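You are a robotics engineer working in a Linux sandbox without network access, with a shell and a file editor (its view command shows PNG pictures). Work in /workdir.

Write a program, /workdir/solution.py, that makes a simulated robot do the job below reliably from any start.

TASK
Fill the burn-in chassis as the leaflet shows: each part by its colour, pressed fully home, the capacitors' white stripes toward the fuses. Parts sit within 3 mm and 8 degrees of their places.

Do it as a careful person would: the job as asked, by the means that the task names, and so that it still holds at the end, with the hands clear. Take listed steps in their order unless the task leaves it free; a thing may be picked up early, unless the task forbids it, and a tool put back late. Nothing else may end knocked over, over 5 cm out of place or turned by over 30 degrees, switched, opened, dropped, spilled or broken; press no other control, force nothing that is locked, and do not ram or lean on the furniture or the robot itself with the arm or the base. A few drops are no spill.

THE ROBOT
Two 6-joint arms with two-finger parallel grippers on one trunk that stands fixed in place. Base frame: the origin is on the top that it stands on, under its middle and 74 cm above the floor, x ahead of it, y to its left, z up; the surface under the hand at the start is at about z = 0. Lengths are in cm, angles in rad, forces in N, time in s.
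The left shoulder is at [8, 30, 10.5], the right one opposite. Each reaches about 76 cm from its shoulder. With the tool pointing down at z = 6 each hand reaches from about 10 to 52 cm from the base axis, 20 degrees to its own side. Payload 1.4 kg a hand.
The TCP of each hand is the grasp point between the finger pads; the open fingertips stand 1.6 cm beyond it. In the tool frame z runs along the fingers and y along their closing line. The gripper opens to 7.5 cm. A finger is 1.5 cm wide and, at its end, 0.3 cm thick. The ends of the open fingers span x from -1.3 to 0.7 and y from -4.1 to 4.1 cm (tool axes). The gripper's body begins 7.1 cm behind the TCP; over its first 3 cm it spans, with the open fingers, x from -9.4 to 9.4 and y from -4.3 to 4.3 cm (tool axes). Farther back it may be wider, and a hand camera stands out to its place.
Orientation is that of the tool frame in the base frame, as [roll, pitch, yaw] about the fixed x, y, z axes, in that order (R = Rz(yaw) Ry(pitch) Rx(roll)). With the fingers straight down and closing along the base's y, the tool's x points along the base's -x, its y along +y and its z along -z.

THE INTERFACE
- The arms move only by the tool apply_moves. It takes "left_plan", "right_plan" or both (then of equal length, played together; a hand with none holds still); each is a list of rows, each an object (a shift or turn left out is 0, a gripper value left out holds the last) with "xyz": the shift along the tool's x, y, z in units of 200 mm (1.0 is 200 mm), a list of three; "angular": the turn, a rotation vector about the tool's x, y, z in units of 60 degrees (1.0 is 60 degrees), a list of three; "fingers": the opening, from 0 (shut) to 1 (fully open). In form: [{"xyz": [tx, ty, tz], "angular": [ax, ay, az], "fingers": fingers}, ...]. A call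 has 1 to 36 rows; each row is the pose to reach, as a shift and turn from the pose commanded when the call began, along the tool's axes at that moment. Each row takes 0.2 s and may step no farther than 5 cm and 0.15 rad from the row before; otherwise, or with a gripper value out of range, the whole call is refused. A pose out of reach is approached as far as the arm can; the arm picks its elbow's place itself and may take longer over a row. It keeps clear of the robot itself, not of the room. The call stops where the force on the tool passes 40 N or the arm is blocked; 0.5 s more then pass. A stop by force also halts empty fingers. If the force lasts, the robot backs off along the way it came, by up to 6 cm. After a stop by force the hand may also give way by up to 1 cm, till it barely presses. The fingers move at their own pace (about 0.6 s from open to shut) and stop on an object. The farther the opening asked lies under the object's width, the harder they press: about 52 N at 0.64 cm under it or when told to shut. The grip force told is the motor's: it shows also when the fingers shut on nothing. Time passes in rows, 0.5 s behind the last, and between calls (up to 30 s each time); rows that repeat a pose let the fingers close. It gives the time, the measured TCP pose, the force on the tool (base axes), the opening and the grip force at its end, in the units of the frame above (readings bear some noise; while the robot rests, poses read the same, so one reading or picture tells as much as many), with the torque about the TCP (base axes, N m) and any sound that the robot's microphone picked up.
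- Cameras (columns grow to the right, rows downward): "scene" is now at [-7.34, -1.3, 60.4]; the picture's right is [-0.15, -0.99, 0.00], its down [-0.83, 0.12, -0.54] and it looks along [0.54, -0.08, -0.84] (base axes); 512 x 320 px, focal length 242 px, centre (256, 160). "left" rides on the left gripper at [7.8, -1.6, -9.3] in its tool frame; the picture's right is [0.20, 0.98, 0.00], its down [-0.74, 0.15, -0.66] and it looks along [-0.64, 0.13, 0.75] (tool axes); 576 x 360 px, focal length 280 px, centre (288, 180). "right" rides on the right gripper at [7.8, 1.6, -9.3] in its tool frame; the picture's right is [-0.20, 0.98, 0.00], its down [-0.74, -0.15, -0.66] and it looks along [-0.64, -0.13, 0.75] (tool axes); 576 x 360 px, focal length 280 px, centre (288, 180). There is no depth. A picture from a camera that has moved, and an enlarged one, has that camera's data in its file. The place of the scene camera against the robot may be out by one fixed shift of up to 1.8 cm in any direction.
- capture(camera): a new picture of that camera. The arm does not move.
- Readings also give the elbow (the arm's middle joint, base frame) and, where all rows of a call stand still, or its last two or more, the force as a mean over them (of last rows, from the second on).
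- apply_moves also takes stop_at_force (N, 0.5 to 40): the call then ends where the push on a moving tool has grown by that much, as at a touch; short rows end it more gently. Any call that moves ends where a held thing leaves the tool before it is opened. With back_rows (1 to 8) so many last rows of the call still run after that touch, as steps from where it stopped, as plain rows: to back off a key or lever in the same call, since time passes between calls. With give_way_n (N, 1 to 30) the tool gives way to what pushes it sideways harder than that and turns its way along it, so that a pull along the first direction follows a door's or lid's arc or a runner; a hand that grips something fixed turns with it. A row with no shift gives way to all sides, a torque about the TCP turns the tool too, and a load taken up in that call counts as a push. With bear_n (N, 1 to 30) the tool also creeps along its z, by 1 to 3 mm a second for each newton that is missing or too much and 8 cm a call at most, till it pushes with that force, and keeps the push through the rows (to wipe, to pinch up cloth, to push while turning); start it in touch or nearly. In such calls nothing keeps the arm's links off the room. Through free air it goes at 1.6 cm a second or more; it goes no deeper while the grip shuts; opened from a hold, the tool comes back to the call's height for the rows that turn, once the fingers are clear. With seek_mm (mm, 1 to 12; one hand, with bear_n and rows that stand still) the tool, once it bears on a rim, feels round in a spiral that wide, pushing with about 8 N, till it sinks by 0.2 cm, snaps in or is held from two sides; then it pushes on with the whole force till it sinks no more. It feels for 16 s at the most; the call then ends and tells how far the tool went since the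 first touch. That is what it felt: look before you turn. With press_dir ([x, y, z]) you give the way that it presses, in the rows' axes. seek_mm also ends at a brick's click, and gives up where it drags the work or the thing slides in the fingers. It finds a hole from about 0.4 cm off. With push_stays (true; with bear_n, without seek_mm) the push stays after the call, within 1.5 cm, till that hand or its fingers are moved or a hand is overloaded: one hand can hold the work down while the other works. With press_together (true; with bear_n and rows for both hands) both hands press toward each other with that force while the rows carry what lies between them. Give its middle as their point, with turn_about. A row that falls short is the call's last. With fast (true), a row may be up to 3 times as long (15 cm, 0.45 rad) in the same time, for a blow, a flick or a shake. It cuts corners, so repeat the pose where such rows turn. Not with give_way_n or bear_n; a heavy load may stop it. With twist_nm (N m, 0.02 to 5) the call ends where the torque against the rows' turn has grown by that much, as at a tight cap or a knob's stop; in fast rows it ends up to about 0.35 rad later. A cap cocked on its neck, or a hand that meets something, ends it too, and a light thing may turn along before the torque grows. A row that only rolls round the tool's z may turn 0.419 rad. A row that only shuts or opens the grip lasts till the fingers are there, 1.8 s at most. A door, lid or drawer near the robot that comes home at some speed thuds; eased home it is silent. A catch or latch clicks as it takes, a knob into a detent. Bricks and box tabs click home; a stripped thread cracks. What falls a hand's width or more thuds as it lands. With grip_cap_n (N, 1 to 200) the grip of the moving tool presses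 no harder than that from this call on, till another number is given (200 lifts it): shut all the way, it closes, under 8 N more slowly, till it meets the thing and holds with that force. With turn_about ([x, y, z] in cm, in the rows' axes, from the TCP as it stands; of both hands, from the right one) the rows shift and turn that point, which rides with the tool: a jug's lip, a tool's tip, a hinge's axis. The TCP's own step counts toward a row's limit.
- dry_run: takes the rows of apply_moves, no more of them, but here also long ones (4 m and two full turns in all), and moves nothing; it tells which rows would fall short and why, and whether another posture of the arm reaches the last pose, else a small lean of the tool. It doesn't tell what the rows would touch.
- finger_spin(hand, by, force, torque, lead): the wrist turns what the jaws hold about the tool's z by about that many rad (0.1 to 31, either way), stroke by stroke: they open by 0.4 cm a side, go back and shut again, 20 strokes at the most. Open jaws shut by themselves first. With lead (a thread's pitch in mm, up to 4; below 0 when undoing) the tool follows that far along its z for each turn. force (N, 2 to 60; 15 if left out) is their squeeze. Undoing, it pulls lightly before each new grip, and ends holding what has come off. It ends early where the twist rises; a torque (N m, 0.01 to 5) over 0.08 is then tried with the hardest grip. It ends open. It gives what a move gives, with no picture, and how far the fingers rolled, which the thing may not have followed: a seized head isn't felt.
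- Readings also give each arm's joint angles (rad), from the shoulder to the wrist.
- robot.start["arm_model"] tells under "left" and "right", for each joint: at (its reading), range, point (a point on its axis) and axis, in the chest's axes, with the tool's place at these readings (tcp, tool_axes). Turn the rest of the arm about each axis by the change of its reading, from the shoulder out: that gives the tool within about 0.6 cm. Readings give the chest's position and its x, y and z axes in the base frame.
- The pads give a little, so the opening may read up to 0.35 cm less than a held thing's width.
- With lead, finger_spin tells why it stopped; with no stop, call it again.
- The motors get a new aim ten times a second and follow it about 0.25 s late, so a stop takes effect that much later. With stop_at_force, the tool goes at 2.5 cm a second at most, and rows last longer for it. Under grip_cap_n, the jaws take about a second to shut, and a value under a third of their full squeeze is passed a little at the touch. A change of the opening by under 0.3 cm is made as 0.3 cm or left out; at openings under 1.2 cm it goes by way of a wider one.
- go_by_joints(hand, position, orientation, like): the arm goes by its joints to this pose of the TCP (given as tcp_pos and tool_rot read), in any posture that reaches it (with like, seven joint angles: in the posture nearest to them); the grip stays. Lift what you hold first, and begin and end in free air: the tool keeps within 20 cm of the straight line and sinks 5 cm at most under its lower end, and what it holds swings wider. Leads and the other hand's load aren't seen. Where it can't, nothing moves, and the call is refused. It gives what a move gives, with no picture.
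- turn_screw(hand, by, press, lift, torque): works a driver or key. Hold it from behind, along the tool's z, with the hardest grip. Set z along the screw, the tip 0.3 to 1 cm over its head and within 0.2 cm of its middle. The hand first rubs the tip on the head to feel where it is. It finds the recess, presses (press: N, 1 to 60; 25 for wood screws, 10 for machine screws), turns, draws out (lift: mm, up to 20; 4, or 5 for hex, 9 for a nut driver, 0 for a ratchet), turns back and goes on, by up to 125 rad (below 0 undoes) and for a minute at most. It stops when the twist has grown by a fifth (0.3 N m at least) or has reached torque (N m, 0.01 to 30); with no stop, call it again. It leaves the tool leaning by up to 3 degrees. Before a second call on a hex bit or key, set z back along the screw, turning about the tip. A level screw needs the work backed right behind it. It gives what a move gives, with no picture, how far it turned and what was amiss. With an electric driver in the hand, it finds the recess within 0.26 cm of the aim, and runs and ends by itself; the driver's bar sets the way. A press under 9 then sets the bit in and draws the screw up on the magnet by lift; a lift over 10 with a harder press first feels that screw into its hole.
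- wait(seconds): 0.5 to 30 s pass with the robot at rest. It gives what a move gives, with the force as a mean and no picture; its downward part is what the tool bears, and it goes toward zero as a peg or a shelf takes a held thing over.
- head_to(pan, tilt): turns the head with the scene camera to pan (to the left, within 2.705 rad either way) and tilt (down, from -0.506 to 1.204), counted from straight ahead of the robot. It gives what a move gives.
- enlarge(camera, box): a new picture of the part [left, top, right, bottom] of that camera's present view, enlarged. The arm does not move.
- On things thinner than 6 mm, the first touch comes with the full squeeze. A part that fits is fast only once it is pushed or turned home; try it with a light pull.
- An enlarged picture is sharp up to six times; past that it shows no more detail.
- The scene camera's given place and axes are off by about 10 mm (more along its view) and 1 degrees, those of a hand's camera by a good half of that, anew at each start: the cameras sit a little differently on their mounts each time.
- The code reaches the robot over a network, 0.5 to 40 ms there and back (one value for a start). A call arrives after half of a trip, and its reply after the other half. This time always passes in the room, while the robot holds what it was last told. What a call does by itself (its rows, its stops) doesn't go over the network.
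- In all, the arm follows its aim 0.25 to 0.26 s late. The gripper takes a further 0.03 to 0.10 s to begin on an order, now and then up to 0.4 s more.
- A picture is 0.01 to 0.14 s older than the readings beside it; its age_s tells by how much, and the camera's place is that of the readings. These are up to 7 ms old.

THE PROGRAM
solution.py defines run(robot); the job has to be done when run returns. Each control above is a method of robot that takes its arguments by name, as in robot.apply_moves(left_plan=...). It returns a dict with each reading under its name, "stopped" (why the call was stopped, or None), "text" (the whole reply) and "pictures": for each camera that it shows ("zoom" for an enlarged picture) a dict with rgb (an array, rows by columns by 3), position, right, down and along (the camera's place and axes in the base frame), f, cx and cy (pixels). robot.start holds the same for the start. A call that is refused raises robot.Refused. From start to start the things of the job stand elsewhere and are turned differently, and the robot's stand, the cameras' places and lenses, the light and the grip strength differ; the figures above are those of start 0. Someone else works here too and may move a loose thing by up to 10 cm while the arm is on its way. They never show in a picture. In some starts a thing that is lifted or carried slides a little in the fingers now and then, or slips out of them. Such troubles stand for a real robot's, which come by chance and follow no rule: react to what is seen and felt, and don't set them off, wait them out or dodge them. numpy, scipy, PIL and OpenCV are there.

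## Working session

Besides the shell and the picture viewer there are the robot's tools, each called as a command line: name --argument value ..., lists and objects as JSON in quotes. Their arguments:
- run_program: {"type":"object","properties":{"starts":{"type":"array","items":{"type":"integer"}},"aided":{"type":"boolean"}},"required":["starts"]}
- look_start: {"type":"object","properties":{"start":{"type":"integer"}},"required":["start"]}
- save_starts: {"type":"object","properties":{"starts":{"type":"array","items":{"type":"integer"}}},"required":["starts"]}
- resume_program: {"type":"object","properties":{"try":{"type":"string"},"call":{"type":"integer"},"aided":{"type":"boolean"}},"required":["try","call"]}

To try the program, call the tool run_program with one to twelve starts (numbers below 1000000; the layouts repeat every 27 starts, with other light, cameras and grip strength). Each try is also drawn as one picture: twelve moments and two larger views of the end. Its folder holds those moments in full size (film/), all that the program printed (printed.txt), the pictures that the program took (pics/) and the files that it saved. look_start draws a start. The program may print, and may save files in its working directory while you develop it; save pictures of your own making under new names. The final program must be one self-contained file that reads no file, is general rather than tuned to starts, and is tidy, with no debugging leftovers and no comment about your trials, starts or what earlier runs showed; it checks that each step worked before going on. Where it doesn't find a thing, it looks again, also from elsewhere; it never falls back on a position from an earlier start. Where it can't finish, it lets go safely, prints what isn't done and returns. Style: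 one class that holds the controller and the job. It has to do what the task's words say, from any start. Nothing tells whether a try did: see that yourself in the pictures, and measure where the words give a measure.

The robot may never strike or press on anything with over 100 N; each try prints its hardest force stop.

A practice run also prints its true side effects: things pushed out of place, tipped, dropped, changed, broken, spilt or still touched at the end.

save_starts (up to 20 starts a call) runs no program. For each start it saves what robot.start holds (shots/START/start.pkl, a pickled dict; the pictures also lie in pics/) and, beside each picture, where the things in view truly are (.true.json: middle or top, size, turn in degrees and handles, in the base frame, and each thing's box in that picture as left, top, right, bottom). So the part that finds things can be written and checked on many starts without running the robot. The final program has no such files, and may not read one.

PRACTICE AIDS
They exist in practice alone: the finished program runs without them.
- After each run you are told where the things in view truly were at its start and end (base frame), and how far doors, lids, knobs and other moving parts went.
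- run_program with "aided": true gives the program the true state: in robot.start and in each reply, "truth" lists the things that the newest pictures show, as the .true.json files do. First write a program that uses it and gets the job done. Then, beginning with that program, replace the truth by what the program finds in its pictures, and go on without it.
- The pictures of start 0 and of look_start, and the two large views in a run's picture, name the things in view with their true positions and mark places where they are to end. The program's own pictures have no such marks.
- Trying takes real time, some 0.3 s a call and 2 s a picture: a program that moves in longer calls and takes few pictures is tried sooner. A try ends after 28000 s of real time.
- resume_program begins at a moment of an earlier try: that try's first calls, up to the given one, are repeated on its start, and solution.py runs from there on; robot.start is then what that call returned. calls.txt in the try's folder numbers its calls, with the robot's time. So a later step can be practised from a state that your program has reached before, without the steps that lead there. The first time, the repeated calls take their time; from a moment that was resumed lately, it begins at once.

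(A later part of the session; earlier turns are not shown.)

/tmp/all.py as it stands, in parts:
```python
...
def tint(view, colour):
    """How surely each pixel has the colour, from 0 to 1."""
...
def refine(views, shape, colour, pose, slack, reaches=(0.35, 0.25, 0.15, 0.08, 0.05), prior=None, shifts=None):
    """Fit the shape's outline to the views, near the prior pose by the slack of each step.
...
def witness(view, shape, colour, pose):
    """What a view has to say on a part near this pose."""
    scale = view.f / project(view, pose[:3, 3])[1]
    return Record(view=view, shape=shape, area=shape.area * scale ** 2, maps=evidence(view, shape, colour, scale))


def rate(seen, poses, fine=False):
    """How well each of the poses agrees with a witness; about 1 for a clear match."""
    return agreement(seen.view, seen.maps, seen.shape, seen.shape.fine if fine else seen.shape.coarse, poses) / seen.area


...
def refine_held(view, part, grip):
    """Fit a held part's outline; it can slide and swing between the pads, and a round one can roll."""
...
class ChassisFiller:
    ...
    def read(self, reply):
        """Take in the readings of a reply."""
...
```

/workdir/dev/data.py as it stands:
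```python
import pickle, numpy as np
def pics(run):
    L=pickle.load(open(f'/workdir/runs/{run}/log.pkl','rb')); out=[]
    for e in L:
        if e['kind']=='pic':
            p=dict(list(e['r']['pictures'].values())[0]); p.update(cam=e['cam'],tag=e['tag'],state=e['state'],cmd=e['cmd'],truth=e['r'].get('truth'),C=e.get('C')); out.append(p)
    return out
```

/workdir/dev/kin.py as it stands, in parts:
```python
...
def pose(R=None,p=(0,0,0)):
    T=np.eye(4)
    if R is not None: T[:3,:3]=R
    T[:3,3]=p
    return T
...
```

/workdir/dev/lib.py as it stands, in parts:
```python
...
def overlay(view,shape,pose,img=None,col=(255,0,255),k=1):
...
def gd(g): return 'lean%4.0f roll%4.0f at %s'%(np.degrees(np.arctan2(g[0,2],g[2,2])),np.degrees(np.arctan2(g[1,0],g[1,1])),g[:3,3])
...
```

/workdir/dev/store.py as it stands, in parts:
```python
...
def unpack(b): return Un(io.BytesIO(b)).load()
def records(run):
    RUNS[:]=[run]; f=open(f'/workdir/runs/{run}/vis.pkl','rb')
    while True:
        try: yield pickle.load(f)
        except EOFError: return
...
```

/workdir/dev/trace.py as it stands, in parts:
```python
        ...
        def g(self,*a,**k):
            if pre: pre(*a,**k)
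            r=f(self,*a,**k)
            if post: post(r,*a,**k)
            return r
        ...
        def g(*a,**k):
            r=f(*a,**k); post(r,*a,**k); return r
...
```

```bash
cd /workdir; dev/lg.sh 045_start116 1060 1122 | cut -c1-170 | head -50; cat dev/t44.py; grep -n "fit_held\|refine_held" src/*.py; sed -n 316,370p src/30_vision.py
```

```text
[1060 1516.6] held lean 3 roll 90 at [-0.19 -0.02 1.64] score 0.65 share 0.90 shown 0.97 moved 0.37
[1060 1516.6] err [ 0.09 0.12 -0.15]
[1060 1516.6] SEAT F1 right lean 3 roll 90 at [-0.19 -0.02 1.64]
[1062 1520.6] align right [(0.3, 130, 0.84)] [ 0.27 0.01 -0.14] [([37.5, -16.0, 2.5], -90.0)]
[1063 1520.6] held lean 3 roll 90 at [-0.17 -0.02 1.61] score 0.68 share 0.90 shown 0.95 moved 0.04
[1063 1520.6] err [0.29 0.05 0.07]
[1066 1523.0] pins [ 1.03 -2.39 5.7 -0.28 1.45 -0.26] grip [-0.18 -0. 1.6 ] err [0.34 0.09 0.07]
[1070 1525.1] held lean 2 roll 90 at [-0.14 -0. 1.54] score 0.50 share 0.74 shown 0.87 moved 0.11
[1070 1525.1] err [0.13 0.08 0.12]
[1070 1525.1] pins [ 0.38 0.96 6.6 0.02 -0.5 -0.34] grip [-0.14 -0. 1.54] err [0.32 0.02 0.16]
[1071 1527.6] press (16,)
[1072 1529.5] F [ 0.9 3. 12.8]
[1074 1530.2] pins [-1.63 0.11 -5.47 -1.75 1.99 0.16] grip [-0.16 -0. 1.57] err [0.29 0.09 0.05]
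[1074 1530.2] press (21, 27, 33)
[1077 1536.0] F [-0.3 0.3 25.9]
[1081 1540.1] PRESS F1
[1083 1541.9] proud 0.18 lean 0.6 right tilt 0 err [ 0.4 0.02 -0.06]
[1087 1546.7] press (np.float64(22.0), np.float64(36.0))
[1089 1550.5] F [ 1.9 2.7 29.6]
[1092 1552.8] proud 0.04 lean 0.8 right tilt 0 err [0.4 0.02 0.04]
[1092 1552.8] DONE F1 err [0.4 0.02 0.04]
[1092 1552.8] PICK F2 right blue [-15.52 23.51 1.29] cost 2.12 lean -90 roll 180 at [0.5 0. 1.3] tilt 2 open 4.6
[1094 1557.5] located blue fuse [-15.42 23.59 1.52] [-0.66 0.74 -0.12] m 1.47 err [0.3 0.12 0.15]
[1101 1565.7] closed right w 2.82 lean -91 roll -0 at [0.25 0. 1.21] miss [ 0.24 0.15 -0.12]
[1103 1567.6] held lean -91 roll 0 at [0.09 0.01 1.22] score 1.07 share 0.83 shown 0.96 moved 0.19
[1103 1567.6] err [0.06 0.16 0.12]
[1103 1567.6] PASS right cost 1.54
[1103 1567.6] meeting [ 0.38 -0.42 0.73 -0.33 -0.75 1.54] lean 18 roll -90 at [0.35 0. 1.52] room 0.44
[1106 1575.2] held lean -92 roll 0 at [0.07 0.01 1.24] score 1.18 share 0.93 shown 0.97 moved 0.03
[1106 1575.2] err [0.12 0.07 0.02]
[1108 1581.0] offered [ 0.07 -0.11 0.16 -0.01 -0.28 0.15]
[1114 1588.9] closed left w 1.02 lean 18 roll -90 at [0.32 0. 1.47] miss [ 0.03 -0.03 0.04]
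[1118 1592.7] held lean 18 roll -90 at [0.19 0.03 1.42] score 0.51 share 0.93 shown 0.80 moved 0.16
[1118 1592.7] err [0.09 0.02 0.19]
[1119 1596.9] SEAT F2 left lean 18 roll -90 at [0.19 0.03 1.42]
[1121 1600.8] align left [(0.3, 131, 0.9)] [-0.03 -0.19 -0.19] [([37.5, -16.0, 2.5], -90.0)]
[1122 1600.8] held lean 27 roll -90 at [0.29 0.02 1.32] score -0.07 share 0.57 shown 0.55 moved 0.42
[1122 1600.8] err [0.1 0.06 0.21]
exec(open('/workdir/dev/lib.py').read())
# montage of pictures at calls: run n1 n2 ...
run=sys.argv[1]; I=_index(run); ims=[]
for n in sys.argv[2:]:
    k=min(I,key=lambda m:abs(m-int(n))); im=cv2.resize(cv2.imread(I[k]),(576,360)); cv2.putText(im,str(k),(5,25),0,.8,(255,0,255),2); ims.append(im)
while len(ims)%3: ims.append(ims[0]*0)
cv2.imwrite('/tmp/a.png',np.vstack([np.hstack(ims[i:i+3]) for i in range(0,len(ims),3)]))
src/40_plan.py:112:def fit_held(view, part, width, rng):
src/40_plan.py:125:        fits = [refine_held(view, part, grip) for grip in [prior] + distinct(shape, squared(shape, found), 4)]
src/40_plan.py:141:def refine_held(view, part, grip):
src/70_job.py:48:        fit = fit_held(self.grip_view(arm, view), part, arm.width, self.rng)
src/70_job.py:180:        fit = refine_held(self.grip_view(arm, view), part, part.pose)
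    poses = rigid(spins[:, None], spots[free][:10] if free.any() else spots[-1:])
    fits = clearance(shape, poses, bodies) > -0.25
    poses = poses[np.arange(len(poses)), np.where(fits.any(1), fits.argmax(1), -1)]
    return nudge(poses, rng.normal(size=(len(poses), 6)) * [0.35, 0.35, 0, 0, 0, 0])


def distinct(shape, poses, count):
    """The first few of the poses that differ in more than the part's symmetry."""
    chosen = []
    for pose in poses:
        if all(apart(shape, pose, other) > 0.45 for other in chosen) and len(chosen) < count:
            chosen.append(pose)
    return chosen


def apart(shape, first, second):
    """How far the part's corners are from each other in two poses."""
    twins = [second] if shape.name == "capacitor" else [second, second @ HALF_TURN]
    return min(length(carry(first, shape.body.points) - carry(twin, shape.body.points)).max() for twin in twins)


def vote(seen, pose):
    """How well the witness agrees with each way round that a part with the outline of this pose may be."""
    return rate(seen, pose @ seen.shape.turns, True)


def best_shift(seen, pose):
    """The shift across the line of sight that best lays the pose on a witness."""
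    steps = grid(*[np.linspace(-0.8, 0.8, 9)] * 2) @ seen.view.pose[:3, :2].T
    return steps[np.argmax(rate(seen, shift(steps) @ pose) - 0.08 * length(steps))]


def fit_loose(views, shape, colour, seeds, bodies, rng):
    """The pose of a loose part that best explains the views, searched for from the seeds."""
    witnesses = [witness(view, shape, colour, seeds[0]) for view in views]
    scatter = np.array([0.25, 0.25, 0.2, 0.15, 0.15, 0.15])
    guesses = []
    for seen in witnesses:
        def score(poses):
            return rate(seen, poses) + plausibility(shape, poses, bodies)
        found = distinct(shape, climb(score, seeds, scatter, 30, rng), 4)
        twins = np.concatenate([pose @ shape.turns for pose in found[:2]])
        guesses += found + distinct(shape, climb(score, twins, scatter / 2, 16, rng, 6), 6)
    fits = []
    for guess in distinct(shape, guesses, 20):
        shifts = np.array([best_shift(seen, guess) for seen in witnesses])
        fit = refine(views, shape, colour, shift(shifts[0]) @ guess, [0.15, 0.15, 0.08, 0.06, 0.06, 0.06],
                     shifts=shifts - shifts[0])
        fit.ratings = [rate(seen, shift([offset]) @ fit.pose, True)[0] for seen, offset in zip(witnesses, fit.shifts)]
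        fit.score = (fit.ratings[0] + 0.7 * np.maximum(fit.ratings[1:], 0).sum()) / (0.3 + 0.7 * len(views))
        fit.score += 0.15 * fit.share + plausibility(shape, fit.pose[None], bodies)[0] - 0.1 * length(fit.shifts).max()
        fits.append(fit)
    fit = max(fits, key=lambda fit: fit.score)
    fit.votes = sum(vote(seen, shift(offset) @ fit.pose) for seen, offset in zip(witnesses, fit.shifts))
    return fit
```

```bash
cd /workdir; sed -n 1,182p src/40_plan.py; cat dev/lib.py
```

```text
# ---------------------------------------------------------------- grips: poses of a part in the tool frame

PAD = grid(np.arange(-2.6, 0.7, 0.15), [0], np.arange(TIP - 0.075, -0.7, -0.15))
PAD = PAD[PAD[:, 0] > np.interp(-PAD[:, 2], -FINGER[:, 0], FINGER[:, 1])]
FIRM_AREA = 0.55  # the least area of a pad on a part that is planned for
LEAST_AREA = 0.2  # and the least that will do
PAD_GIVE = 0.08  # by how much the opening reads less than a held part's width
HOVER = 0.6  # how high the pins are lined up over their holes
# Where the pins are tried in turn, beside their holes as seen: along the pads, and from pad to pad.
FEELERS = [(0, 0), (0, 0), (0.13, 0), (-0.13, 0), (0, 0.1), (0, -0.1), (0.24, 0), (-0.24, 0)]
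BACK_OFF = 4.5  # how far a hand draws back from a part that it has passed on
# The forces that the joints are asked for, their friction included: to get the pins into their
# holes, to push the part in while it is held, and to press on its top.
ENTERING_FORCES = (16, 26)
SEATING_FORCES = (21, 27, 33)
PRESSING_FORCES = (22, 36)
PATIENCE = 30  # setbacks after which a socket is given up
TIGHT = 1.3  # the risk from which a part is pushed into the open before it is picked up
RELAYING = 12.0  # the cost of laying a part down in the open to take it anew
NEVER = 99.0  # the cost of what cannot be done
GRASP_TOLERANCE = np.array([0.08, 0.08, 0.1, 0.03, 0.03, 0.03])
SEAT_TOLERANCE = np.array([0.02, 0.02, 0.12, 0.018, 0.018, 0.018])


def grip_set(shape, leans, rolls, spots, depths):
    """Grips with the fingertips so deep beyond a spot on the part's axis; angles in degrees."""
    lean, roll, spot, depth = grid(leans, rolls, spots, depths).T
    return (rigid(about(EY, np.radians(lean)), (TIP - depth)[:, None] * EZ)
            @ rigid(about(EZ, np.radians(roll)), -spot[:, None] * shape.half[2] * EZ))


def pick_grips(shape):
    rolls = range(0, 360, 15 if shape.name == "capacitor" else 90)
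    grips = grip_set(shape, range(0, 360, 15), rolls, (-0.45, 0, 0.45), (0, 0.15, 0.3, 0.5, 0.8))
    return grips[pad_areas(shape, grips) > FIRM_AREA]


def passing_grips(shape):
    """The grips with which a hand may take a part from the other."""
    rolls = range(0, 360, 30 if shape.name == "capacitor" else 90)
    grips = np.r_[grip_set(shape, (-36, -18, 0, 18, 36), rolls, [-1], (1.15, 1.7)),
                  grip_set(shape, (-150, 180, 150), rolls, [1], (1.15, 1.6)),
                  grip_set(shape, (-90, 90), rolls, [0.45], [0.5])]
    return grips[pad_areas(shape, grips) > FIRM_AREA]


def grip_widths(shape, grips):
    if shape.name == "capacitor":
        return np.full(grips.shape[:-2], 2 * shape.half[0])
    half = shape.half + 0.07 * (shape.name == "fuse") + KINDS[shape.name].pin / 2 * EZ
    return 2 * half[abs(grips[..., 1, :3]).argmax(-1)]


def pad_areas(shape, grips):
    """The area on which each pad holds the part."""
    points = abs(carry(invert(grips), PAD))
    held = (points < shape.half - 0.08).all(-1)
    if shape.name == "capacitor":
        held &= length(points[..., :2]) < 0.45
    return held.sum(-1) * 0.15 ** 2


def grip_costs(shape, grips):
    """How unsure the grips are."""
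    area = pad_areas(shape, grips)
    return 0.9 * ramp(area, 2.0, FIRM_AREA) ** 2 + 1.5 * ramp(area, FIRM_AREA, LEAST_AREA) + NEVER * (area < LEAST_AREA)


def entry(shape, grip):
    """How far the fingertips go past the nearest point of the part to get to the grip."""
    return TIP - carry(grip, np.r_[shape.body.points, shape.tips])[:, 2].min()


def twins(shape):
    """The turns that leave a part the same."""
    return np.array([np.eye(4)] if shape.name == "capacitor" else [np.eye(4), HALF_TURN])


def squared(shape, grips):
    """The grips as they are once both pads lie flat on the part."""
    across = grips[..., 1, :3] * (1, 1, 0) + 1e-9 * EX
    if shape.name != "capacitor":
        across = across * (abs(across) == abs(across).max(-1, keepdims=True))
    across = (grips[..., :3, :3] @ unit(across)[..., None])[..., 0]
    spin = unit(np.cross(across, EY)) * np.arccos(across[..., 1:2].clip(-1, 1))
    return nudge(grips, np.concatenate([-grips[..., :3, 3] * EY, spin], -1))


def finger_room(shape, grips, tools, bodies, slack=0.0, opened=0.0):
    """How far the fingers, wider than the part by the slack on each side, are from the bodies."""
    widths, room = grip_widths(shape, grips), np.zeros(len(grips))
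    for width in np.unique(widths):
        points = carry(tools[widths == width], finger_points(width + 2 * slack, opened))
        room[widths == width] = distance(bodies, points, 1.5).min(-1)
    return room


def hand_room(shape, grips, others):
    """How far a hand at each of the grips is from a second hand at each of the others."""
    def one_way(first, second):
        tools, widths = invert(second), grip_widths(shape, second)
        points = [carry(tool, np.r_[finger_points(width, 0.45), OUTPOSTS]) for tool, width in zip(tools, widths)]
        points, own = np.array(points), grip_widths(shape, first)
        hands = {width: hand_bodies(width, (-1, 1), 0.45) for width in np.unique(own)}
        return np.array([distance(hands[width], carry(grip, points), 1.0).min(-1) for grip, width in zip(first, own)])

    return np.minimum(one_way(grips, others), one_way(others, grips).T)


def fit_held(view, part, width, rng):
    """The grip on a part that best explains a view in the tool frame and the fingers' opening."""
    shape = part.shape
    seen = witness(view, shape, part.colour, part.pose)

    def belief(grips, prior):
        steps = gap(prior, grips)
        return -0.12 * ramp(length(steps[..., 3:]), 0.08, 0.4) - 0.06 * ramp(length(steps[..., :3]), 0.2, 0.7)

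    def fit_near(prior):
        scatter = np.array([0.3, 0, 0.3, 0.1, 0.15, 0.1])
        found = climb(lambda grips: rate(seen, squared(shape, grips)) + belief(grips, prior),
                      nudge(prior, rng.normal(size=(400, 6)) * scatter * 1.3), scatter / 1.5, 16, rng)
        fits = [refine_held(view, part, grip) for grip in [prior] + distinct(shape, squared(shape, found), 4)]
        for fit in fits:
            fit.score = rate(seen, fit.pose[None], True)[0] + 0.5 * (fit.share - 1) + belief(fit.pose, prior)
        return max(fits, key=lambda fit: fit.score)

    fit = fit_near(squared(shape, part.pose))
    misfit = (grip_widths(shape, fit.pose @ shape.turns) - PAD_GIVE - width) / 0.2
    part.votes = part.votes + vote(seen, fit.pose) - 0.3 * np.minimum(misfit ** 2, 4)
    if part.votes.max() > part.votes[0] + 0.03:
        best = shape.turns[part.votes.argmax()]
        part.votes = part.votes[abs(best @ shape.turns[:, None] - shape.turns).sum((2, 3)).argmin(1)]
        fit = fit_near(squared(shape, fit.pose @ best))
    fit.shown = tinted_share(view, part, fit.pose)
    return fit


def refine_held(view, part, grip):
    """Fit a held part's outline; it can slide and swing between the pads, and a round one can roll."""
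    square = squared(part.shape, grip)
    frame = rigid(about(EY, np.arctan2(square[0, 2], square[2, 2])))
    slack = [0.3, 0.04, 0.3, 0.02, 0.1, 0.3 if part.shape.name == "capacitor" else 0.02]
    fit = refine([reframed(view, frame)], part.shape, part.colour, invert(frame) @ grip, slack,
                 (0.25, 0.2, 0.12, 0.08, 0.05), invert(frame) @ square)
    fit.pose = frame @ fit.pose
    return fit


def fit_offered(view, part, pose, rng):
    """The pose of a part that the other hand holds at about this pose; the view tells nothing of its distance."""
    sight = unit(pose[:3, 3] - view.pose[:3, 3])
    side = unit(np.cross(view.pose[:3, 1], sight))
    frame = rigid(np.c_[side, np.cross(sight, side), sight])
    view, pose, shape = reframed(view, frame), invert(frame) @ pose, part.shape
    seen = witness(view, shape, part.colour, pose)
    scatter = np.array([0.25, 0.25, 0, 0.02, 0.02, 0.02])
    found = climb(lambda poses: rate(seen, poses) - 0.15 * length(poses[:, :3, 3] - pose[:3, 3]) ** 2,
                  nudge(pose, rng.normal(size=(300, 6)) * scatter), scatter / 2, 8, rng, 6)[0]
    fit = refine([view], shape, part.colour, found, [0.1, 0.1, 0.005, 0.02, 0.02, 0.02], (0.25, 0.15, 0.08, 0.05),
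                 rigid(pose[:3, :3], found[:3, 3]))
    fit.votes, fit.pose = vote(seen, fit.pose), frame @ fit.pose
    return fit


def fit_seated(view, part, home):
    """The pose of a part that stands in its socket; None if it is not seen there, the right way round."""
    seen = witness(view, part.shape, part.colour, home)
    poses = shift(np.arange(0, KINDS[part.shape.name].pin + 0.2, 0.1)[:, None] * EZ) @ home
    fit = refine([view], part.shape, part.colour, poses[rate(seen, poses, True).argmax()],
                 [0.12, 0.12, 0.5, 0.06, 0.06, 0.05], (0.4, 0.3, 0.2, 0.12, 0.08, 0.05))
    right, turned = rate(seen, fit.pose @ [np.eye(4), HALF_TURN], True)
    standing = apart(part.shape, fit.pose, shift((fit.pose[2, 3] - home[2, 3]) * EZ) @ home) < 0.7
    return fit.pose if standing and fit.share > 0.35 and right > max(-0.25, turned - 0.06) else None


def proudness(part):
    """How far the highest corner of a part's underside stands above its socket."""
    points = part.shape.body.points
    return carry(part.pose, points[points[:, 2] > 0])[:, 2].max() - SOCKET_TOP
import glob,sys,pickle,time
sys.path.insert(0,'/workdir/dev')
open('/tmp/all.py','w').write(''.join(open(_f).read() for _f in sorted(glob.glob('/workdir/src/*.py')))); exec(compile(open('/tmp/all.py').read(),'/tmp/all.py','exec'))
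from data import pics
from mont import mont
np.set_printoptions(suppress=True,linewidth=200,precision=2)
def overlay(view,shape,pose,img=None,col=(255,0,255),k=1):
    if img is None: img=cv2.resize((view.rgb[...,::-1]*255).clip(0,255).astype(np.uint8),None,fx=k,fy=k,interpolation=cv2.INTER_CUBIC)
    P,n=outline(view,shape,pose); uv,z=project(view,P)
    if len(uv):
        vis=z<lookup(view.depth,uv[None])[0]+.3
        for p,v in zip((uv+.5)*k-.5,vis): cv2.circle(img,tuple(int(x) for x in (p*8).round()),6,col if v else (120,120,120),-1,cv2.LINE_AA,3)
    if shape.name!='chassis':
        kd=KINDS[shape.name]
        for x,y,_,_ in kd.pins:
            a=(project(view,carry(pose,[[x,y,kd.half[2]],[x,y,kd.half[2]+kd.pin]]))[0]+.5)*k-.5; cv2.line(img,*[tuple(int(t) for t in (p*8).round()) for p in a],(0,255,0),1,cv2.LINE_AA,3)
    return img
def wire(view,bodies,img,k=1,col=(0,255,255)):
    for b in bodies:
        P=b.points; on=np.abs(P@b.planes[:,:3].T+b.planes[:,3])<2e-3
        for i in range(len(P)):
            for j in range(i):
                if (on[i]&on[j]).sum()>=2:
                    uv,z=project(view,P[[i,j]])
                    if z.min()>1: cv2.line(img,*[tuple(int(t) for t in ((p+.5)*k-.5).round().clip(-9999,9999)) for p in uv],col,1,cv2.LINE_AA)
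    return img
def readT(s,h): return rigid(Rotation.from_euler('xyz',s[h+'_tool_rot']).as_matrix(),s[h+'_tcp_pos'])
def bgr(p,k=1): return cv2.resize(p['rgb'][...,::-1].copy(),None,fx=k,fy=k,interpolation=cv2.INTER_CUBIC)
def load(path,robot=None):
    j=ChassisFiller.__new__(ChassisFiller); j.__dict__.update(pickle.load(open('/workdir/runs/'+path,'rb'))); j.robot=robot; return j
import json
from mont import picfile
def oldview(run,n,pose,gains):
    f=picfile(run,n); p=json.load(open(f[:-4]+'.json')); p['rgb']=cv2.imread(f)[...,::-1]
    if 'f' not in p: print(p.keys())
    return make_view(p,pose,gains)
def G(lean,roll,at): return rigid(about(EY,np.radians(lean))@about(EZ,np.radians(roll)),at)
def gd(g): return 'lean%4.0f roll%4.0f at %s'%(np.degrees(np.arctan2(g[0,2],g[2,2])),np.degrees(np.arctan2(g[1,0],g[1,1])),g[:3,3])
exec(open('/workdir/dev/store.py').read())
```

```bash
cd /workdir; cat dev/store.py; cat > dev/t53.py <<'E'
exec(open('/workdir/dev/lib.py').read())
run=sys.argv[1]; want=[int(x) for x in sys.argv[2:]]
R=[r for r in records(run) if r['tag']=='fit_held' and r['n'] in want] if 0 else None
rs=records(run); print(type(rs), rs[0].keys() if isinstance(rs[0],dict) else rs[0][:2])
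E
python3 dev/t53.py 045_start116 1122; grep -ln "records(" dev/*.py
```

```text
# ---- dev: compact pickles; views are rebuilt from the pictures of the runs in RUNS
import pickle,glob,json,zlib,io,functools
RUNS=[]
@functools.lru_cache(8)
def _index(run):
    calls=[int(l.split()[0]) for l in open(f'/workdir/runs/{run}/calls.txt') if l.split()[-1] in('enlarge','capture')]
    fs=sorted((f for f in glob.glob(f'/workdir/runs/{run}/pics/*.png') if not f.split('/')[-1].startswith('000')),key=lambda f:int(f.split('/')[-1].split('_')[0]))
    return dict(zip(calls[len(calls)-len(fs):],fs))
def _view(n,pose,gains,depth):
    f=next(_index(r)[n] for r in RUNS if n in _index(r)); p=json.load(open(f[:-4]+'.json')); p['rgb']=cv2.imread(f)[...,::-1]
    v=_make_view(p,pose,gains); v.n=n; v.gains=gains
    v.depth=cv2.resize(np.frombuffer(zlib.decompress(depth),np.float16).reshape(v.size[::-1]//2).astype(np.float32),tuple(v.size),interpolation=cv2.INTER_NEAREST); return v
def _witness(view,name,colour,pose): return None
def _shape(name): return SHAPES[name]
_make_view=make_view; _mkwitness=witness
class Pk(pickle.Pickler):
    def persistent_id(s,o):
        if type(o) is Record:
            d=vars(o)
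            if 'hsv' in d: return ('_view',(o.n,o.pose,o.gains,zlib.compress(o.depth[::2,::2].astype(np.float16).tobytes(),1)))
            if 'pieces' in d and o.name in SHAPES: return ('_shape',(o.name,))
class Un(pickle.Unpickler):
    def persistent_load(s,p): return globals()[p[0]](*p[1])
def pack(o): b=io.BytesIO(); Pk(b,4).dump(o); return b.getvalue()
def unpack(b): return Un(io.BytesIO(b)).load()
def records(run):
    RUNS[:]=[run]; f=open(f'/workdir/runs/{run}/vis.pkl','rb')
    while True:
        try: yield pickle.load(f)
        except EOFError: return
def restore(path,robot=None,runs=()):
    j=_restore(path,robot,runs)
    if "printed" not in vars(j):
        P=j.leaflet[0].points; j.leaflet=[solid(P+(0.5,0,0))]; j.printed=[solid(P+np.repeat([(1.5,0,2.6),(0,0,0),(-1.5,0,2.6)],2,0))]
    return j
def _restore(path,robot=None,runs=()):
    RUNS[:]=[path.split('/')[0],*runs]; j=ChassisFiller.__new__(ChassisFiller); j.__dict__.update(unpack(open('/workdir/runs/'+path,'rb').read())); j.robot=robot; return j
dev/store.py
dev/t11.py
dev/t15.py
dev/t20.py
dev/t21.py
dev/t28.py
dev/t29.py
dev/t30.py
dev/t31.py
dev/t34.py
dev/t35.py
dev/t38.py
dev/t39.py
dev/t40.py
dev/t42.py
dev/t43.py
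dev/t46.py
dev/t48.py
dev/t53.pyTraceback (most recent call last):
  File "/workdir/dev/t53.py", line 4, in <module>
    rs=records(run); print(type(rs), rs[0].keys() if isinstance(rs[0],dict) else rs[0][:2])
                                                                ~~^^^
TypeError: 'generator' object is not subscriptable
```

```bash
cd /workdir; grep -n "def note" -A6 dev/harness.py; cat > dev/t53.py <<'E'
exec(open('/workdir/dev/lib.py').read())
run=sys.argv[1]; want=[int(x) for x in sys.argv[2:]]; ims=[]
for r in records(run):
    if r[0]=='fit_held' and r[1] in want:
        d=r[2]; view,part,w=unpack(d['args'])
        a=overlay(view,part.shape,d['out']); b=overlay(view,part.shape,part.pose)
        t=cv2.cvtColor((tint(view,part.colour)*255).astype(np.uint8),cv2.COLOR_GRAY2BGR)
        ims.append(np.hstack([a,b,t]))
cv2.imwrite('/tmp/a.png',np.vstack(ims))
E
python3 dev/t53.py 045_start116 1118 1122 1150
```

```text
28:def note(kind,**k): pickle.dump((kind,SPY.n,pack(k)),VIS); VIS.flush()
29-def guard(j,f):
30-    try: f()
31-    except Halt: say('HALT')
32-    except Exception: say(traceback.format_exc()[-1200:])
33-    say('cpu %.0f'%time.process_time()); dump(j,'end.pkl')Traceback (most recent call last):
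  File "/workdir/dev/t53.py", line 5, in <module>
    d=r[2]; view,part,w=unpack(d['args'])
                               ~^^^^^^^^
TypeError: byte indices must be integers or slices, not str
```

```bash
cd /workdir; sed -i 's/d=r\[2\];/d=unpack(r[2]);/' dev/t53.py; python3 dev/t53.py 045_start116 1118 1122 1150
```

```text
(no output)
```

View /tmp/a.png

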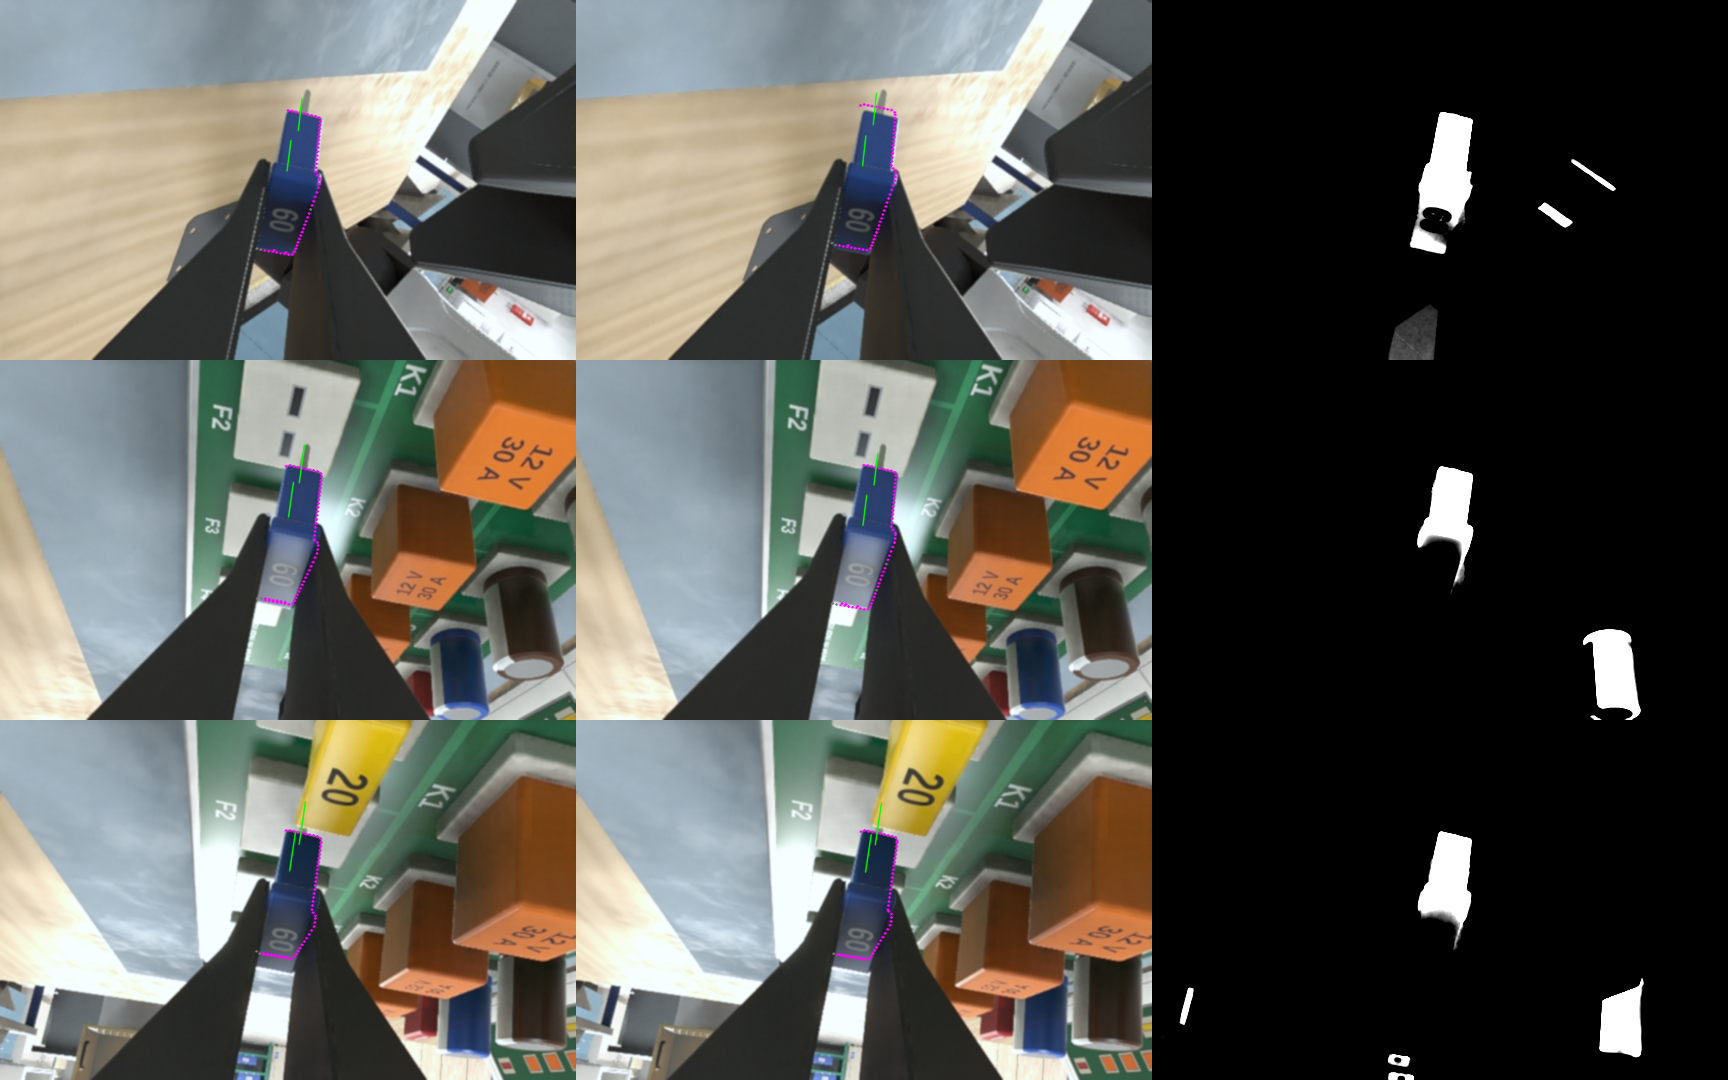

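```bash
cd /workdir; sed -n 1,254p src/30_vision.py
```

```text
# ---------------------------------------------------------------- vision

# Hue, its range to either side, and least saturation, once the picture is white balanced.
HUES = {"red": (0, 10, 0.33), "orange": (23, 10, 0.27), "brown": (19, 11, 0.2),
        "yellow": (50, 9, 0.42), "blue": (220, 22, 0.33), "green": (150, 35, 0.17)}
DARK_PRINT = ("orange", "yellow")  # parts of other colours bear a white print
BOARD_COLOUR = np.array([0.9, 1.0, 1.07])
FAR = 999.0


def camera_pose(picture):
    axes = np.array([picture["right"], picture["down"], picture["along"]]).T
    return rigid(Rotation.from_matrix(axes).as_matrix(), picture["position"])


def make_view(picture, pose, gains):
    """A white balanced picture with its camera's pose."""
    rgb = cv2.GaussianBlur((picture["rgb"] * gains / 255).astype(np.float32), (0, 0), 0.8)
    return Record(rgb=rgb, hsv=cv2.cvtColor(rgb, cv2.COLOR_RGB2HSV), pose=pose, f=picture["f"],
                  centre=np.array([picture["cx"], picture["cy"]]) - 0.5,
                  size=np.array(rgb.shape[1::-1]), depth=np.full(rgb.shape[:2], FAR, np.float32))


def project(view, points):
    """The pixels and depths of points."""
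    local = (points - view.pose[:3, 3]) @ view.pose[:3, :3]
    depth = np.maximum(local[..., 2], 0.5)
    return view.centre + view.f * local[..., :2] / depth[..., None], depth


def rays(view, pixels):
    """The rays through pixels, each one unit of depth long."""
    flat = (pixels - view.centre) / view.f
    return np.concatenate([flat, np.ones_like(flat[..., :1])], -1) @ view.pose[:3, :3].T


def on_level(view, pixels, z):
    """Where the rays through pixels meet a level plane."""
    ray = rays(view, pixels)
    return view.pose[:3, 3] + ray * (z - view.pose[2, 3]) / np.minimum(ray[..., 2:], -1e-3)


def in_frame(view, pixels, margin=0):
    return ((pixels >= margin) & (pixels <= view.size - 1 - margin)).all(-1)


def lookup(image, pixels):
    """The image's values at the pixels, given as rows by columns by 2."""
    return cv2.remap(image, pixels.astype(np.float32), None, cv2.INTER_LINEAR, borderMode=cv2.BORDER_REPLICATE)


def depth_map(view, bodies):
    """How far off the nearest of the bodies is at each pixel."""
    depth = np.full(view.size[::-1] // 2, FAR, np.float32)
    for body in bodies:
        pixels, depths = project(view, body.points)
        low, high = np.zeros(2, int), view.size // 2
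        if depths.min() > 0.5:
            low, high = np.clip([pixels.min(0) / 2 - 1, pixels.max(0) / 2 + 2], low, high).astype(int)
        if depths.max() > 0.5 and (high > low).all():
            cells = grid(range(low[1], high[1]), range(low[0], high[0]))[:, ::-1]
            patch = depth[low[1]:high[1], low[0]:high[0]]
            hits = pierce(body, view.pose[:3, 3], rays(view, cells * 2 + 0.5))
            np.minimum(patch, hits.reshape(patch.shape), out=patch)
    return cv2.resize(depth, tuple(view.size), interpolation=cv2.INTER_NEAREST)


def mask_off(view, bodies):
    """The view with what lies behind the bodies marked as hidden."""
    return Record(**{**vars(view), "depth": depth_map(view, bodies)})


def reframed(view, frame):
    """The view with its camera's pose given in another frame."""
    return Record(**{**vars(view), "pose": invert(frame) @ view.pose})


def tint(view, colour):
    """How surely each pixel has the colour, from 0 to 1."""
    hue, saturation, value = cv2.split(view.hsv)
    if colour == "white":
        return ramp(saturation, 0.3, 0.12) * ramp(value, 0.2, 0.6)
    middle, width, least = HUES[colour]
    sure = ramp(abs((hue - middle + 180) % 360 - 180), width + 3, width - 3)
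    sure *= ramp(saturation, least - 0.06, least + 0.06) * ramp(saturation * value, 0.02, 0.05)
    vivid = np.maximum(ramp(saturation, 0.53, 0.63) * ramp(value, 0.3, 0.48), ramp(value, 0.6, 0.72))
    return sure * {"orange": 0.75 + 0.25 * vivid, "brown": 1 - vivid}.get(colour, 1)


def morph(image, operation, size):
    return cv2.morphologyEx(image, operation, np.ones([int(size / 2) * 2 + 3] * 2, np.uint8))


def evidence(view, shape, colour, scale):
    """How much each pixel speaks for each look of a patch, at so many pixels to the cm."""
    _, saturation, value = cv2.split(view.hsv)
    own, whiteness, level = tint(view, colour), value * (1 - saturation), value + 0.05
    grey = ramp(saturation, 0.13, 0.07) * ramp(value, 0.28, 0.4)
    against = 1 - 0.5 * np.maximum(ramp(saturation, 0.4, 0.55), ramp(value, 0.3, 0.2))
    glint = ramp(morph(whiteness, cv2.MORPH_TOPHAT, shape.thin * scale) / level, 0.1, 0.3)
    notch = morph(own, cv2.MORPH_BLACKHAT, shape.thin * scale)
    strokes = morph(*(value, cv2.MORPH_BLACKHAT) if colour in DARK_PRINT else (whiteness, cv2.MORPH_TOPHAT), scale / 4)
    return np.stack([own - against * (1 - own),
                     0.4 * grey + 0.4 * ramp(saturation, 0.26, 0.1) - 0.2 - own,
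                     0.9 * glint + notch - 0.55 - 1.1 * (1 - own) * ramp(saturation, 0.25, 0.45),
                     morph(ramp(strokes / level, 0.06, 0.2), cv2.MORPH_DILATE, scale / 5) - 0.5])


def agreement(view, maps, shape, skin, poses):
    """For each pose, the evidence summed over the pixels that the shape would cover."""
    local = (invert(view.pose) @ poses).astype(np.float32)
    patches = skin.T.astype(np.float32)
    x, y, z = (local[:, :3, :3] @ patches[:3] + local[:, :3, 3:]).swapaxes(0, 1)
    z = np.maximum(z, 0.5)
    u, v = x / z * np.float32(view.f) + np.float32(view.centre[0]), y / z * np.float32(view.f) + np.float32(view.centre[1])
    eye = invert(local)[:, :3, 3].astype(np.float32)
    facing = eye @ patches[3:6] - (patches[:3] * patches[3:6]).sum(0)
    pins = skin[:, 7] == METAL
    if pins.any():
        way = eye[:, :, None] - patches[:3, pins] + 1e-6
        ends = (np.array([-1, 1])[:, None, None, None] * shape.half[:, None] - patches[:3, pins]) / way
        facing[:, pins] *= np.maximum(ends.min(0).max(1), 0) > ends.max(0).min(1)
    width, height = view.size
    inside = (u > 0) & (u < width - 1) & (v > 0) & (v < height - 1)
    index = np.where(inside, (v + 0.5).astype(np.int32) * width + (u + 0.5).astype(np.int32), 0)
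    seen = inside & (facing > 0) & (z < view.depth.take(index) + 0.25)
    votes = maps.take(index + skin[:, 7].astype(np.int32) * width * height)
    mirror = ramp(facing / np.sqrt(x * x + y * y + z * z), 0.65, 0.3) * (skin[:, 7] == TINT)
    votes += mirror * (0.1 - votes.clip(max=0.1)) * shape.gloss  # a slanting surface mirrors other colours
    return (votes * seen * facing * patches[6] / (z * z * z)).sum(1) * view.f ** 2


def climb(score, poses, scatter, keep, rng, rounds=12):
    """Improve the best of the poses by ever smaller random steps; the best come first."""
    values = np.concatenate([score(batch) for batch in np.array_split(poses, len(poses) // 400 + 1)])
    best = np.argsort(-values)[:keep]
    poses, values = poses[best], values[best]
    for size in np.geomspace(1, 0.15, rounds):
        steps = rng.normal(size=(len(poses), 12, 6)) * scatter * size * (rng.random((len(poses), 12, 6)) < 0.6)
        trials = nudge(poses[:, None], steps)
        results = score(trials.reshape(-1, 4, 4)).reshape(len(poses), -1)
        better = results.max(1) > values
        poses[better] = trials[better, results.argmax(1)[better]]
        values = np.maximum(values, results.max(1))
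    return poses[np.argsort(-values)]


def outline(view, shape, pose):
    """Points on the border of the shape's tinted area, and its outward normals in the picture."""
    points, normals = [], []
    covered = np.zeros(view.depth.shape, np.uint8)
    for piece in shape.pieces:
        piece = carry(pose, piece)
        pixels, depth = project(view, piece)
        if depth.min() < 2 or not in_frame(view, pixels, -20).any():
            continue
        ring = cv2.convexHull(pixels.astype(np.float32), returnPoints=False)[:, 0]
        cv2.fillConvexPoly(covered, pixels[ring].round().astype(np.int32), 1)
        ring = np.r_[ring, ring[0]]
        sides = np.diff(pixels[ring], axis=0)
        arc = np.r_[0, np.cumsum(length(sides))]
        stops = np.arange(1, arc[-1], 4.0)
        points.append(np.stack([np.interp(stops, arc, piece[ring, i]) for i in range(3)], 1))
        normals.append(unit(sides[np.searchsorted(arc, stops) - 1]) @ [[0, -1], [1, 0]])
    if not points:
        return np.zeros((0, 3)), np.zeros((0, 2))
    points, normals = np.concatenate(points), np.concatenate(normals)
    keep = lookup(covered, (project(view, points)[0] + 2 * normals)[None])[0] == 0
    if shape.name == "capacitor":
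        keep &= ~on_stripe(carry(invert(pose), points), 0.3)
    elif shape.name == "chassis":
        keep &= carry(invert(pose), points)[:, 2] > SOCKET_TOP - 0.02  # the shaded sides have no clear edge
    else:  # a face that is seen nearly edge on mirrors what lies behind it
        sight = unit(view.pose[:3, 3] - points)
        out = normals @ view.pose[:3, :2].T
        out = unit(out - sight * np.sum(out * sight, 1, keepdims=True)) @ pose[:3, :3]
        facing = np.sum(np.sign(out) * (abs(out) > 0.96) * (sight @ pose[:3, :3]), 1)
        keep &= (facing < 0.015) | (facing > 0.2)
    spots = carry(pose, shape.marks[:, :3])
    across, up = shape.marks[:, 3:6] @ pose[:3, :3].T, shape.marks[:, 6:] @ pose[:3, :3].T
    along = project(view, spots + 0.01 * np.cross(up, across))[0] - project(view, spots)[0]
    sight = view.pose[:3, 3] - spots
    facing = np.sum(sight * up, 1) > length(sight) * np.maximum(0.3, 9 * length(sight) / view.f)
    return np.r_[points[keep], spots[facing]], np.r_[normals[keep], unit(along[facing]) @ [[0, 1], [-1, 0]]]


def edges(view, shape, pose, inner, reach):
    """Match the outline to the picture's edges, within the reach in cm.

    Gives how each point's pixel moves along its normal as the pose is nudged, how far off its
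    edge is, and how clear that is.
    """
    points, normals = outline(view, shape, pose)
    pixels, depth = project(view, points)
    keep = in_frame(view, pixels, 5)
    if keep.any():
        for offset in (-3, 0, 4):
            keep &= depth < lookup(view.depth, (pixels + offset * normals).round()[None])[0] + 0.3
    if not keep.any():
        return np.zeros((0, 6)), np.zeros(0), np.zeros(0)
    points, normals, pixels, depth = points[keep], normals[keep], pixels[keep], depth[keep]
    span = np.maximum(reach * view.f / depth, 2)[:, None]
    steps = np.arange(-int(span.max()) - 3, int(span.max()) + 4)
    lines = pixels[:, None] + steps[:, None] * normals[:, None]
    sideways = normals[:, None, ::-1] * [1.2, -1.2]
    colours = sum(lookup(view.rgb, lines + side * sideways) for side in (-1, 0, 1)) / 3
    slope = length(colours[:, 3:-1] - colours[:, 1:-3])
    member = lookup(inner, lines)
    drop = np.clip(member[:, :-6] - member[:, 6:], 0.33 * shape.gloss, 1)
    before, here, after = slope[:, :-2], slope[:, 1:-1], slope[:, 2:]
    steps = steps[3:-3]
    merit = np.sqrt(here) * drop * (here >= before) * (here > after) * ramp(abs(steps), span * 2, 0)
    best = np.arange(len(points)), (merit * (abs(steps) <= span)).argmax(1)
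    peak = 0.5 * (after - before)[best] / np.maximum((2 * here - before - after)[best], 1e-6)
    clarity = ramp(drop[best], 0.15, 0.6) * ramp(here[best], 0.01, 0.08) * (merit[best] > 0)
    slant = np.sum(normals * (pixels - view.centre), 1) / view.f
    pull = (np.c_[normals, -slant] * (view.f / depth)[:, None]) @ view.pose[:3, :3].T
    return np.c_[pull, np.cross(points - pose[:3, 3], pull)], steps[best[1]] + np.clip(peak, -1, 1), clarity


def refine(views, shape, colour, pose, slack, reaches=(0.35, 0.25, 0.15, 0.08, 0.05), prior=None, shifts=None):
    """Fit the shape's outline to the views, near the prior pose by the slack of each step.

    Views after the first may be off by a shift of their own. Gives the pose, these shifts,
    how many outline points match an edge, and their share of the visible ones.
    """
    prior = pose if prior is None else prior
    inner = [tint(view, colour) for view in views]
    shifts = np.zeros((len(views), 3)) if shifts is None else shifts
    stiffness = 1 / np.r_[slack, np.full(3 * len(views) - 3, 0.1)] ** 2
    for reach in reaches:
        rows, misses, weights = [], [], []
        for i, view in enumerate(views):
            pulls, miss, clarity = edges(view, shape, shift(shifts[i]) @ pose, inner[i], reach)
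            rows.append(np.concatenate([pulls] + [pulls[:, :3] * (i == k) for k in range(1, len(views))], 1))
            misses.append(miss)
            weights.append(clarity)
        rows, misses, weights = map(np.concatenate, (rows, misses, weights))
        scale = np.maximum(length(rows[:, :3]) * reach / 3, 0.9)
        drift = np.r_[gap(prior, pose), shifts[1:].ravel()]
        step = np.zeros(len(drift))
        for _ in range(5):
            trust = weights / (1 + ((misses - rows @ step) / scale) ** 2) ** 1.5 * 0.5
            belief = stiffness / (1 + stiffness * (drift + step) ** 2 / 9)
            information = rows.T * trust @ rows + np.diag(belief)
            step = np.linalg.solve(information, rows.T * trust @ misses - belief * drift)
        pose = nudge(pose, step[:6])
        shifts[1:] += step[6:].reshape(-1, 3)
    matched = np.sum((abs(misses - rows @ step) < 1.5) & (weights > 0.2))
    return Record(pose=pose, shifts=shifts, matched=matched, share=matched / max(len(misses), 1))
```

```bash
cd /workdir; cat > dev/t54.py <<'E'
exec(open('/workdir/dev/lib.py').read())
run=sys.argv[1]; a,b=map(int,sys.argv[2:4]); ref=None
for r in records(run):
    if r[0]=='fit_held' and a<=r[1]<=b:
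        d=unpack(r[2]); view,part,w=unpack(d['args'])
        if ref is None: ref=d['out']; continue
        seen=witness(view,part.shape,part.colour,ref)
        f=refine_held(view,part,ref); g=refine_held(view,part,d['out'])
        z=refine([view],part.shape,part.colour,ref,[1e-3]*6,(0.05,))
        print(r[1],'fixed %.2f'%z.share,'| from ref',gd(f.pose),'share %.2f rate %.2f'%(f.share,rate(seen,f.pose[None],True)[0]),'| run',gd(g.pose),'share %.2f rate %.2f'%(g.share,rate(seen,g.pose[None],True)[0]))
E
python3 dev/t54.py 045_start116 1118 1240
```

```text
1122 fixed 0.51 | from ref lean  17 roll -89 at [0.23 0.03 1.32] share 0.67 rate 0.11 | run lean  26 roll -90 at [0.36 0.01 1.16] share 0.53 rate 0.17
1126 fixed 0.56 | from ref lean  15 roll -89 at [0.23 0.04 1.32] share 0.71 rate 0.01 | run lean  33 roll -90 at [0.3  0.02 1.4 ] share 0.55 rate 0.16
1130 fixed 0.68 | from ref lean  21 roll -89 at [0.22 0.03 1.38] share 0.73 rate 0.27 | run lean  26 roll -90 at [0.34 0.01 1.19] share 0.58 rate 0.28
1134 fixed 0.64 | from ref lean  16 roll -89 at [0.22 0.03 1.34] share 0.71 rate 0.18 | run lean  26 roll -90 at [0.36 0.   1.15] share 0.60 rate 0.22
1138 fixed 0.55 | from ref lean  15 roll -89 at [0.23 0.04 1.31] share 0.70 rate 0.08 | run lean  26 roll -90 at [0.38 0.01 1.1 ] share 0.52 rate 0.16
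1142 fixed 0.60 | from ref lean  17 roll -89 at [0.24 0.03 1.31] share 0.69 rate 0.11 | run lean  23 roll -90 at [0.25 0.03 1.33] share 0.60 rate 0.15
1146 fixed 0.63 | from ref lean  16 roll -89 at [0.21 0.04 1.36] share 0.71 rate 0.16 | run lean  35 roll -90 at [0.33 0.01 1.42] share 0.48 rate 0.28
1150 fixed 0.71 | from ref lean  19 roll -89 at [0.21 0.03 1.4 ] share 0.65 rate 0.30 | run lean  37 roll -90 at [0.36 0.01 1.41] share 0.45 rate 0.35
1157 fixed 0.73 | from ref lean  18 roll -89 at [0.19 0.03 1.41] share 0.76 rate 0.32 | run lean  36 roll -90 at [0.36 0.01 1.37] share 0.49 rate 0.38
1161 fixed 0.62 | from ref lean  18 roll -90 at [0.27 0.03 1.37] share 0.70 rate 0.35 | run lean  40 roll -90 at [0.41 0.01 1.48] share 0.48 rate 0.38
1164 fixed 0.54 | from ref lean  15 roll -89 at [0.26 0.03 1.28] share 0.72 rate 0.19 | run lean  34 roll -90 at [0.38 0.01 1.31] share 0.49 rate 0.31
1167 fixed 0.79 | from ref lean  16 roll -89 at [0.23 0.03 1.33] share 0.79 rate 0.32 | run lean  36 roll -90 at [0.37 0.01 1.34] share 0.54 rate 0.39
1171 fixed 0.78 | from ref lean  16 roll -90 at [0.22 0.03 1.34] share 0.76 rate 0.29 | run lean  26 roll -90 at [0.33 0.   1.21] share 0.56 rate 0.34
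1175 fixed 0.73 | from ref lean  17 roll -89 at [0.24 0.02 1.3 ] share 0.74 rate 0.35 | run lean  37 roll -90 at [ 0.41 -0.    1.3 ] share 0.48 rate 0.41
1179 fixed 0.78 | from ref lean  18 roll -89 at [0.2  0.03 1.4 ] share 0.72 rate 0.32 | run lean  39 roll -90 at [0.39 0.   1.4 ] share 0.52 rate 0.34
1198 fixed 0.78 | from ref lean  17 roll -89 at [0.21 0.03 1.36] share 0.76 rate 0.37 | run lean  42 roll -90 at [ 0.43 -0.    1.4 ] share 0.74 rate 0.38
1209 fixed 0.71 | from ref lean  19 roll -89 at [0.19 0.03 1.41] share 0.73 rate 0.33 | run lean  39 roll -90 at [0.34 0.01 1.5 ] share 0.67 rate 0.33
1221 fixed 0.73 | from ref lean  19 roll -89 at [0.2  0.03 1.4 ] share 0.68 rate 0.35 | run lean  36 roll -90 at [0.34 0.01 1.42] share 0.52 rate 0.39
1225 fixed 0.79 | from ref lean  19 roll -90 at [0.2  0.03 1.39] share 0.74 rate 0.35 | run lean  35 roll -90 at [0.31 0.01 1.42] share 0.74 rate 0.39
1229 fixed 0.76 | from ref lean  16 roll -90 at [0.21 0.03 1.35] share 0.76 rate 0.31 | run lean  35 roll -90 at [0.34 0.01 1.4 ] share 0.54 rate 0.37
1233 fixed 0.71 | from ref lean  18 roll -89 at [0.19 0.03 1.41] share 0.71 rate 0.34 | run lean  34 roll -90 at [0.33 0.01 1.39] share 0.59 rate 0.39
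1237 fixed 0.74 | from ref lean  16 roll -89 at [0.21 0.03 1.35] share 0.79 rate 0.34 | run lean  31 roll -90 at [0.31 0.01 1.34] share 0.60 rate 0.38
```

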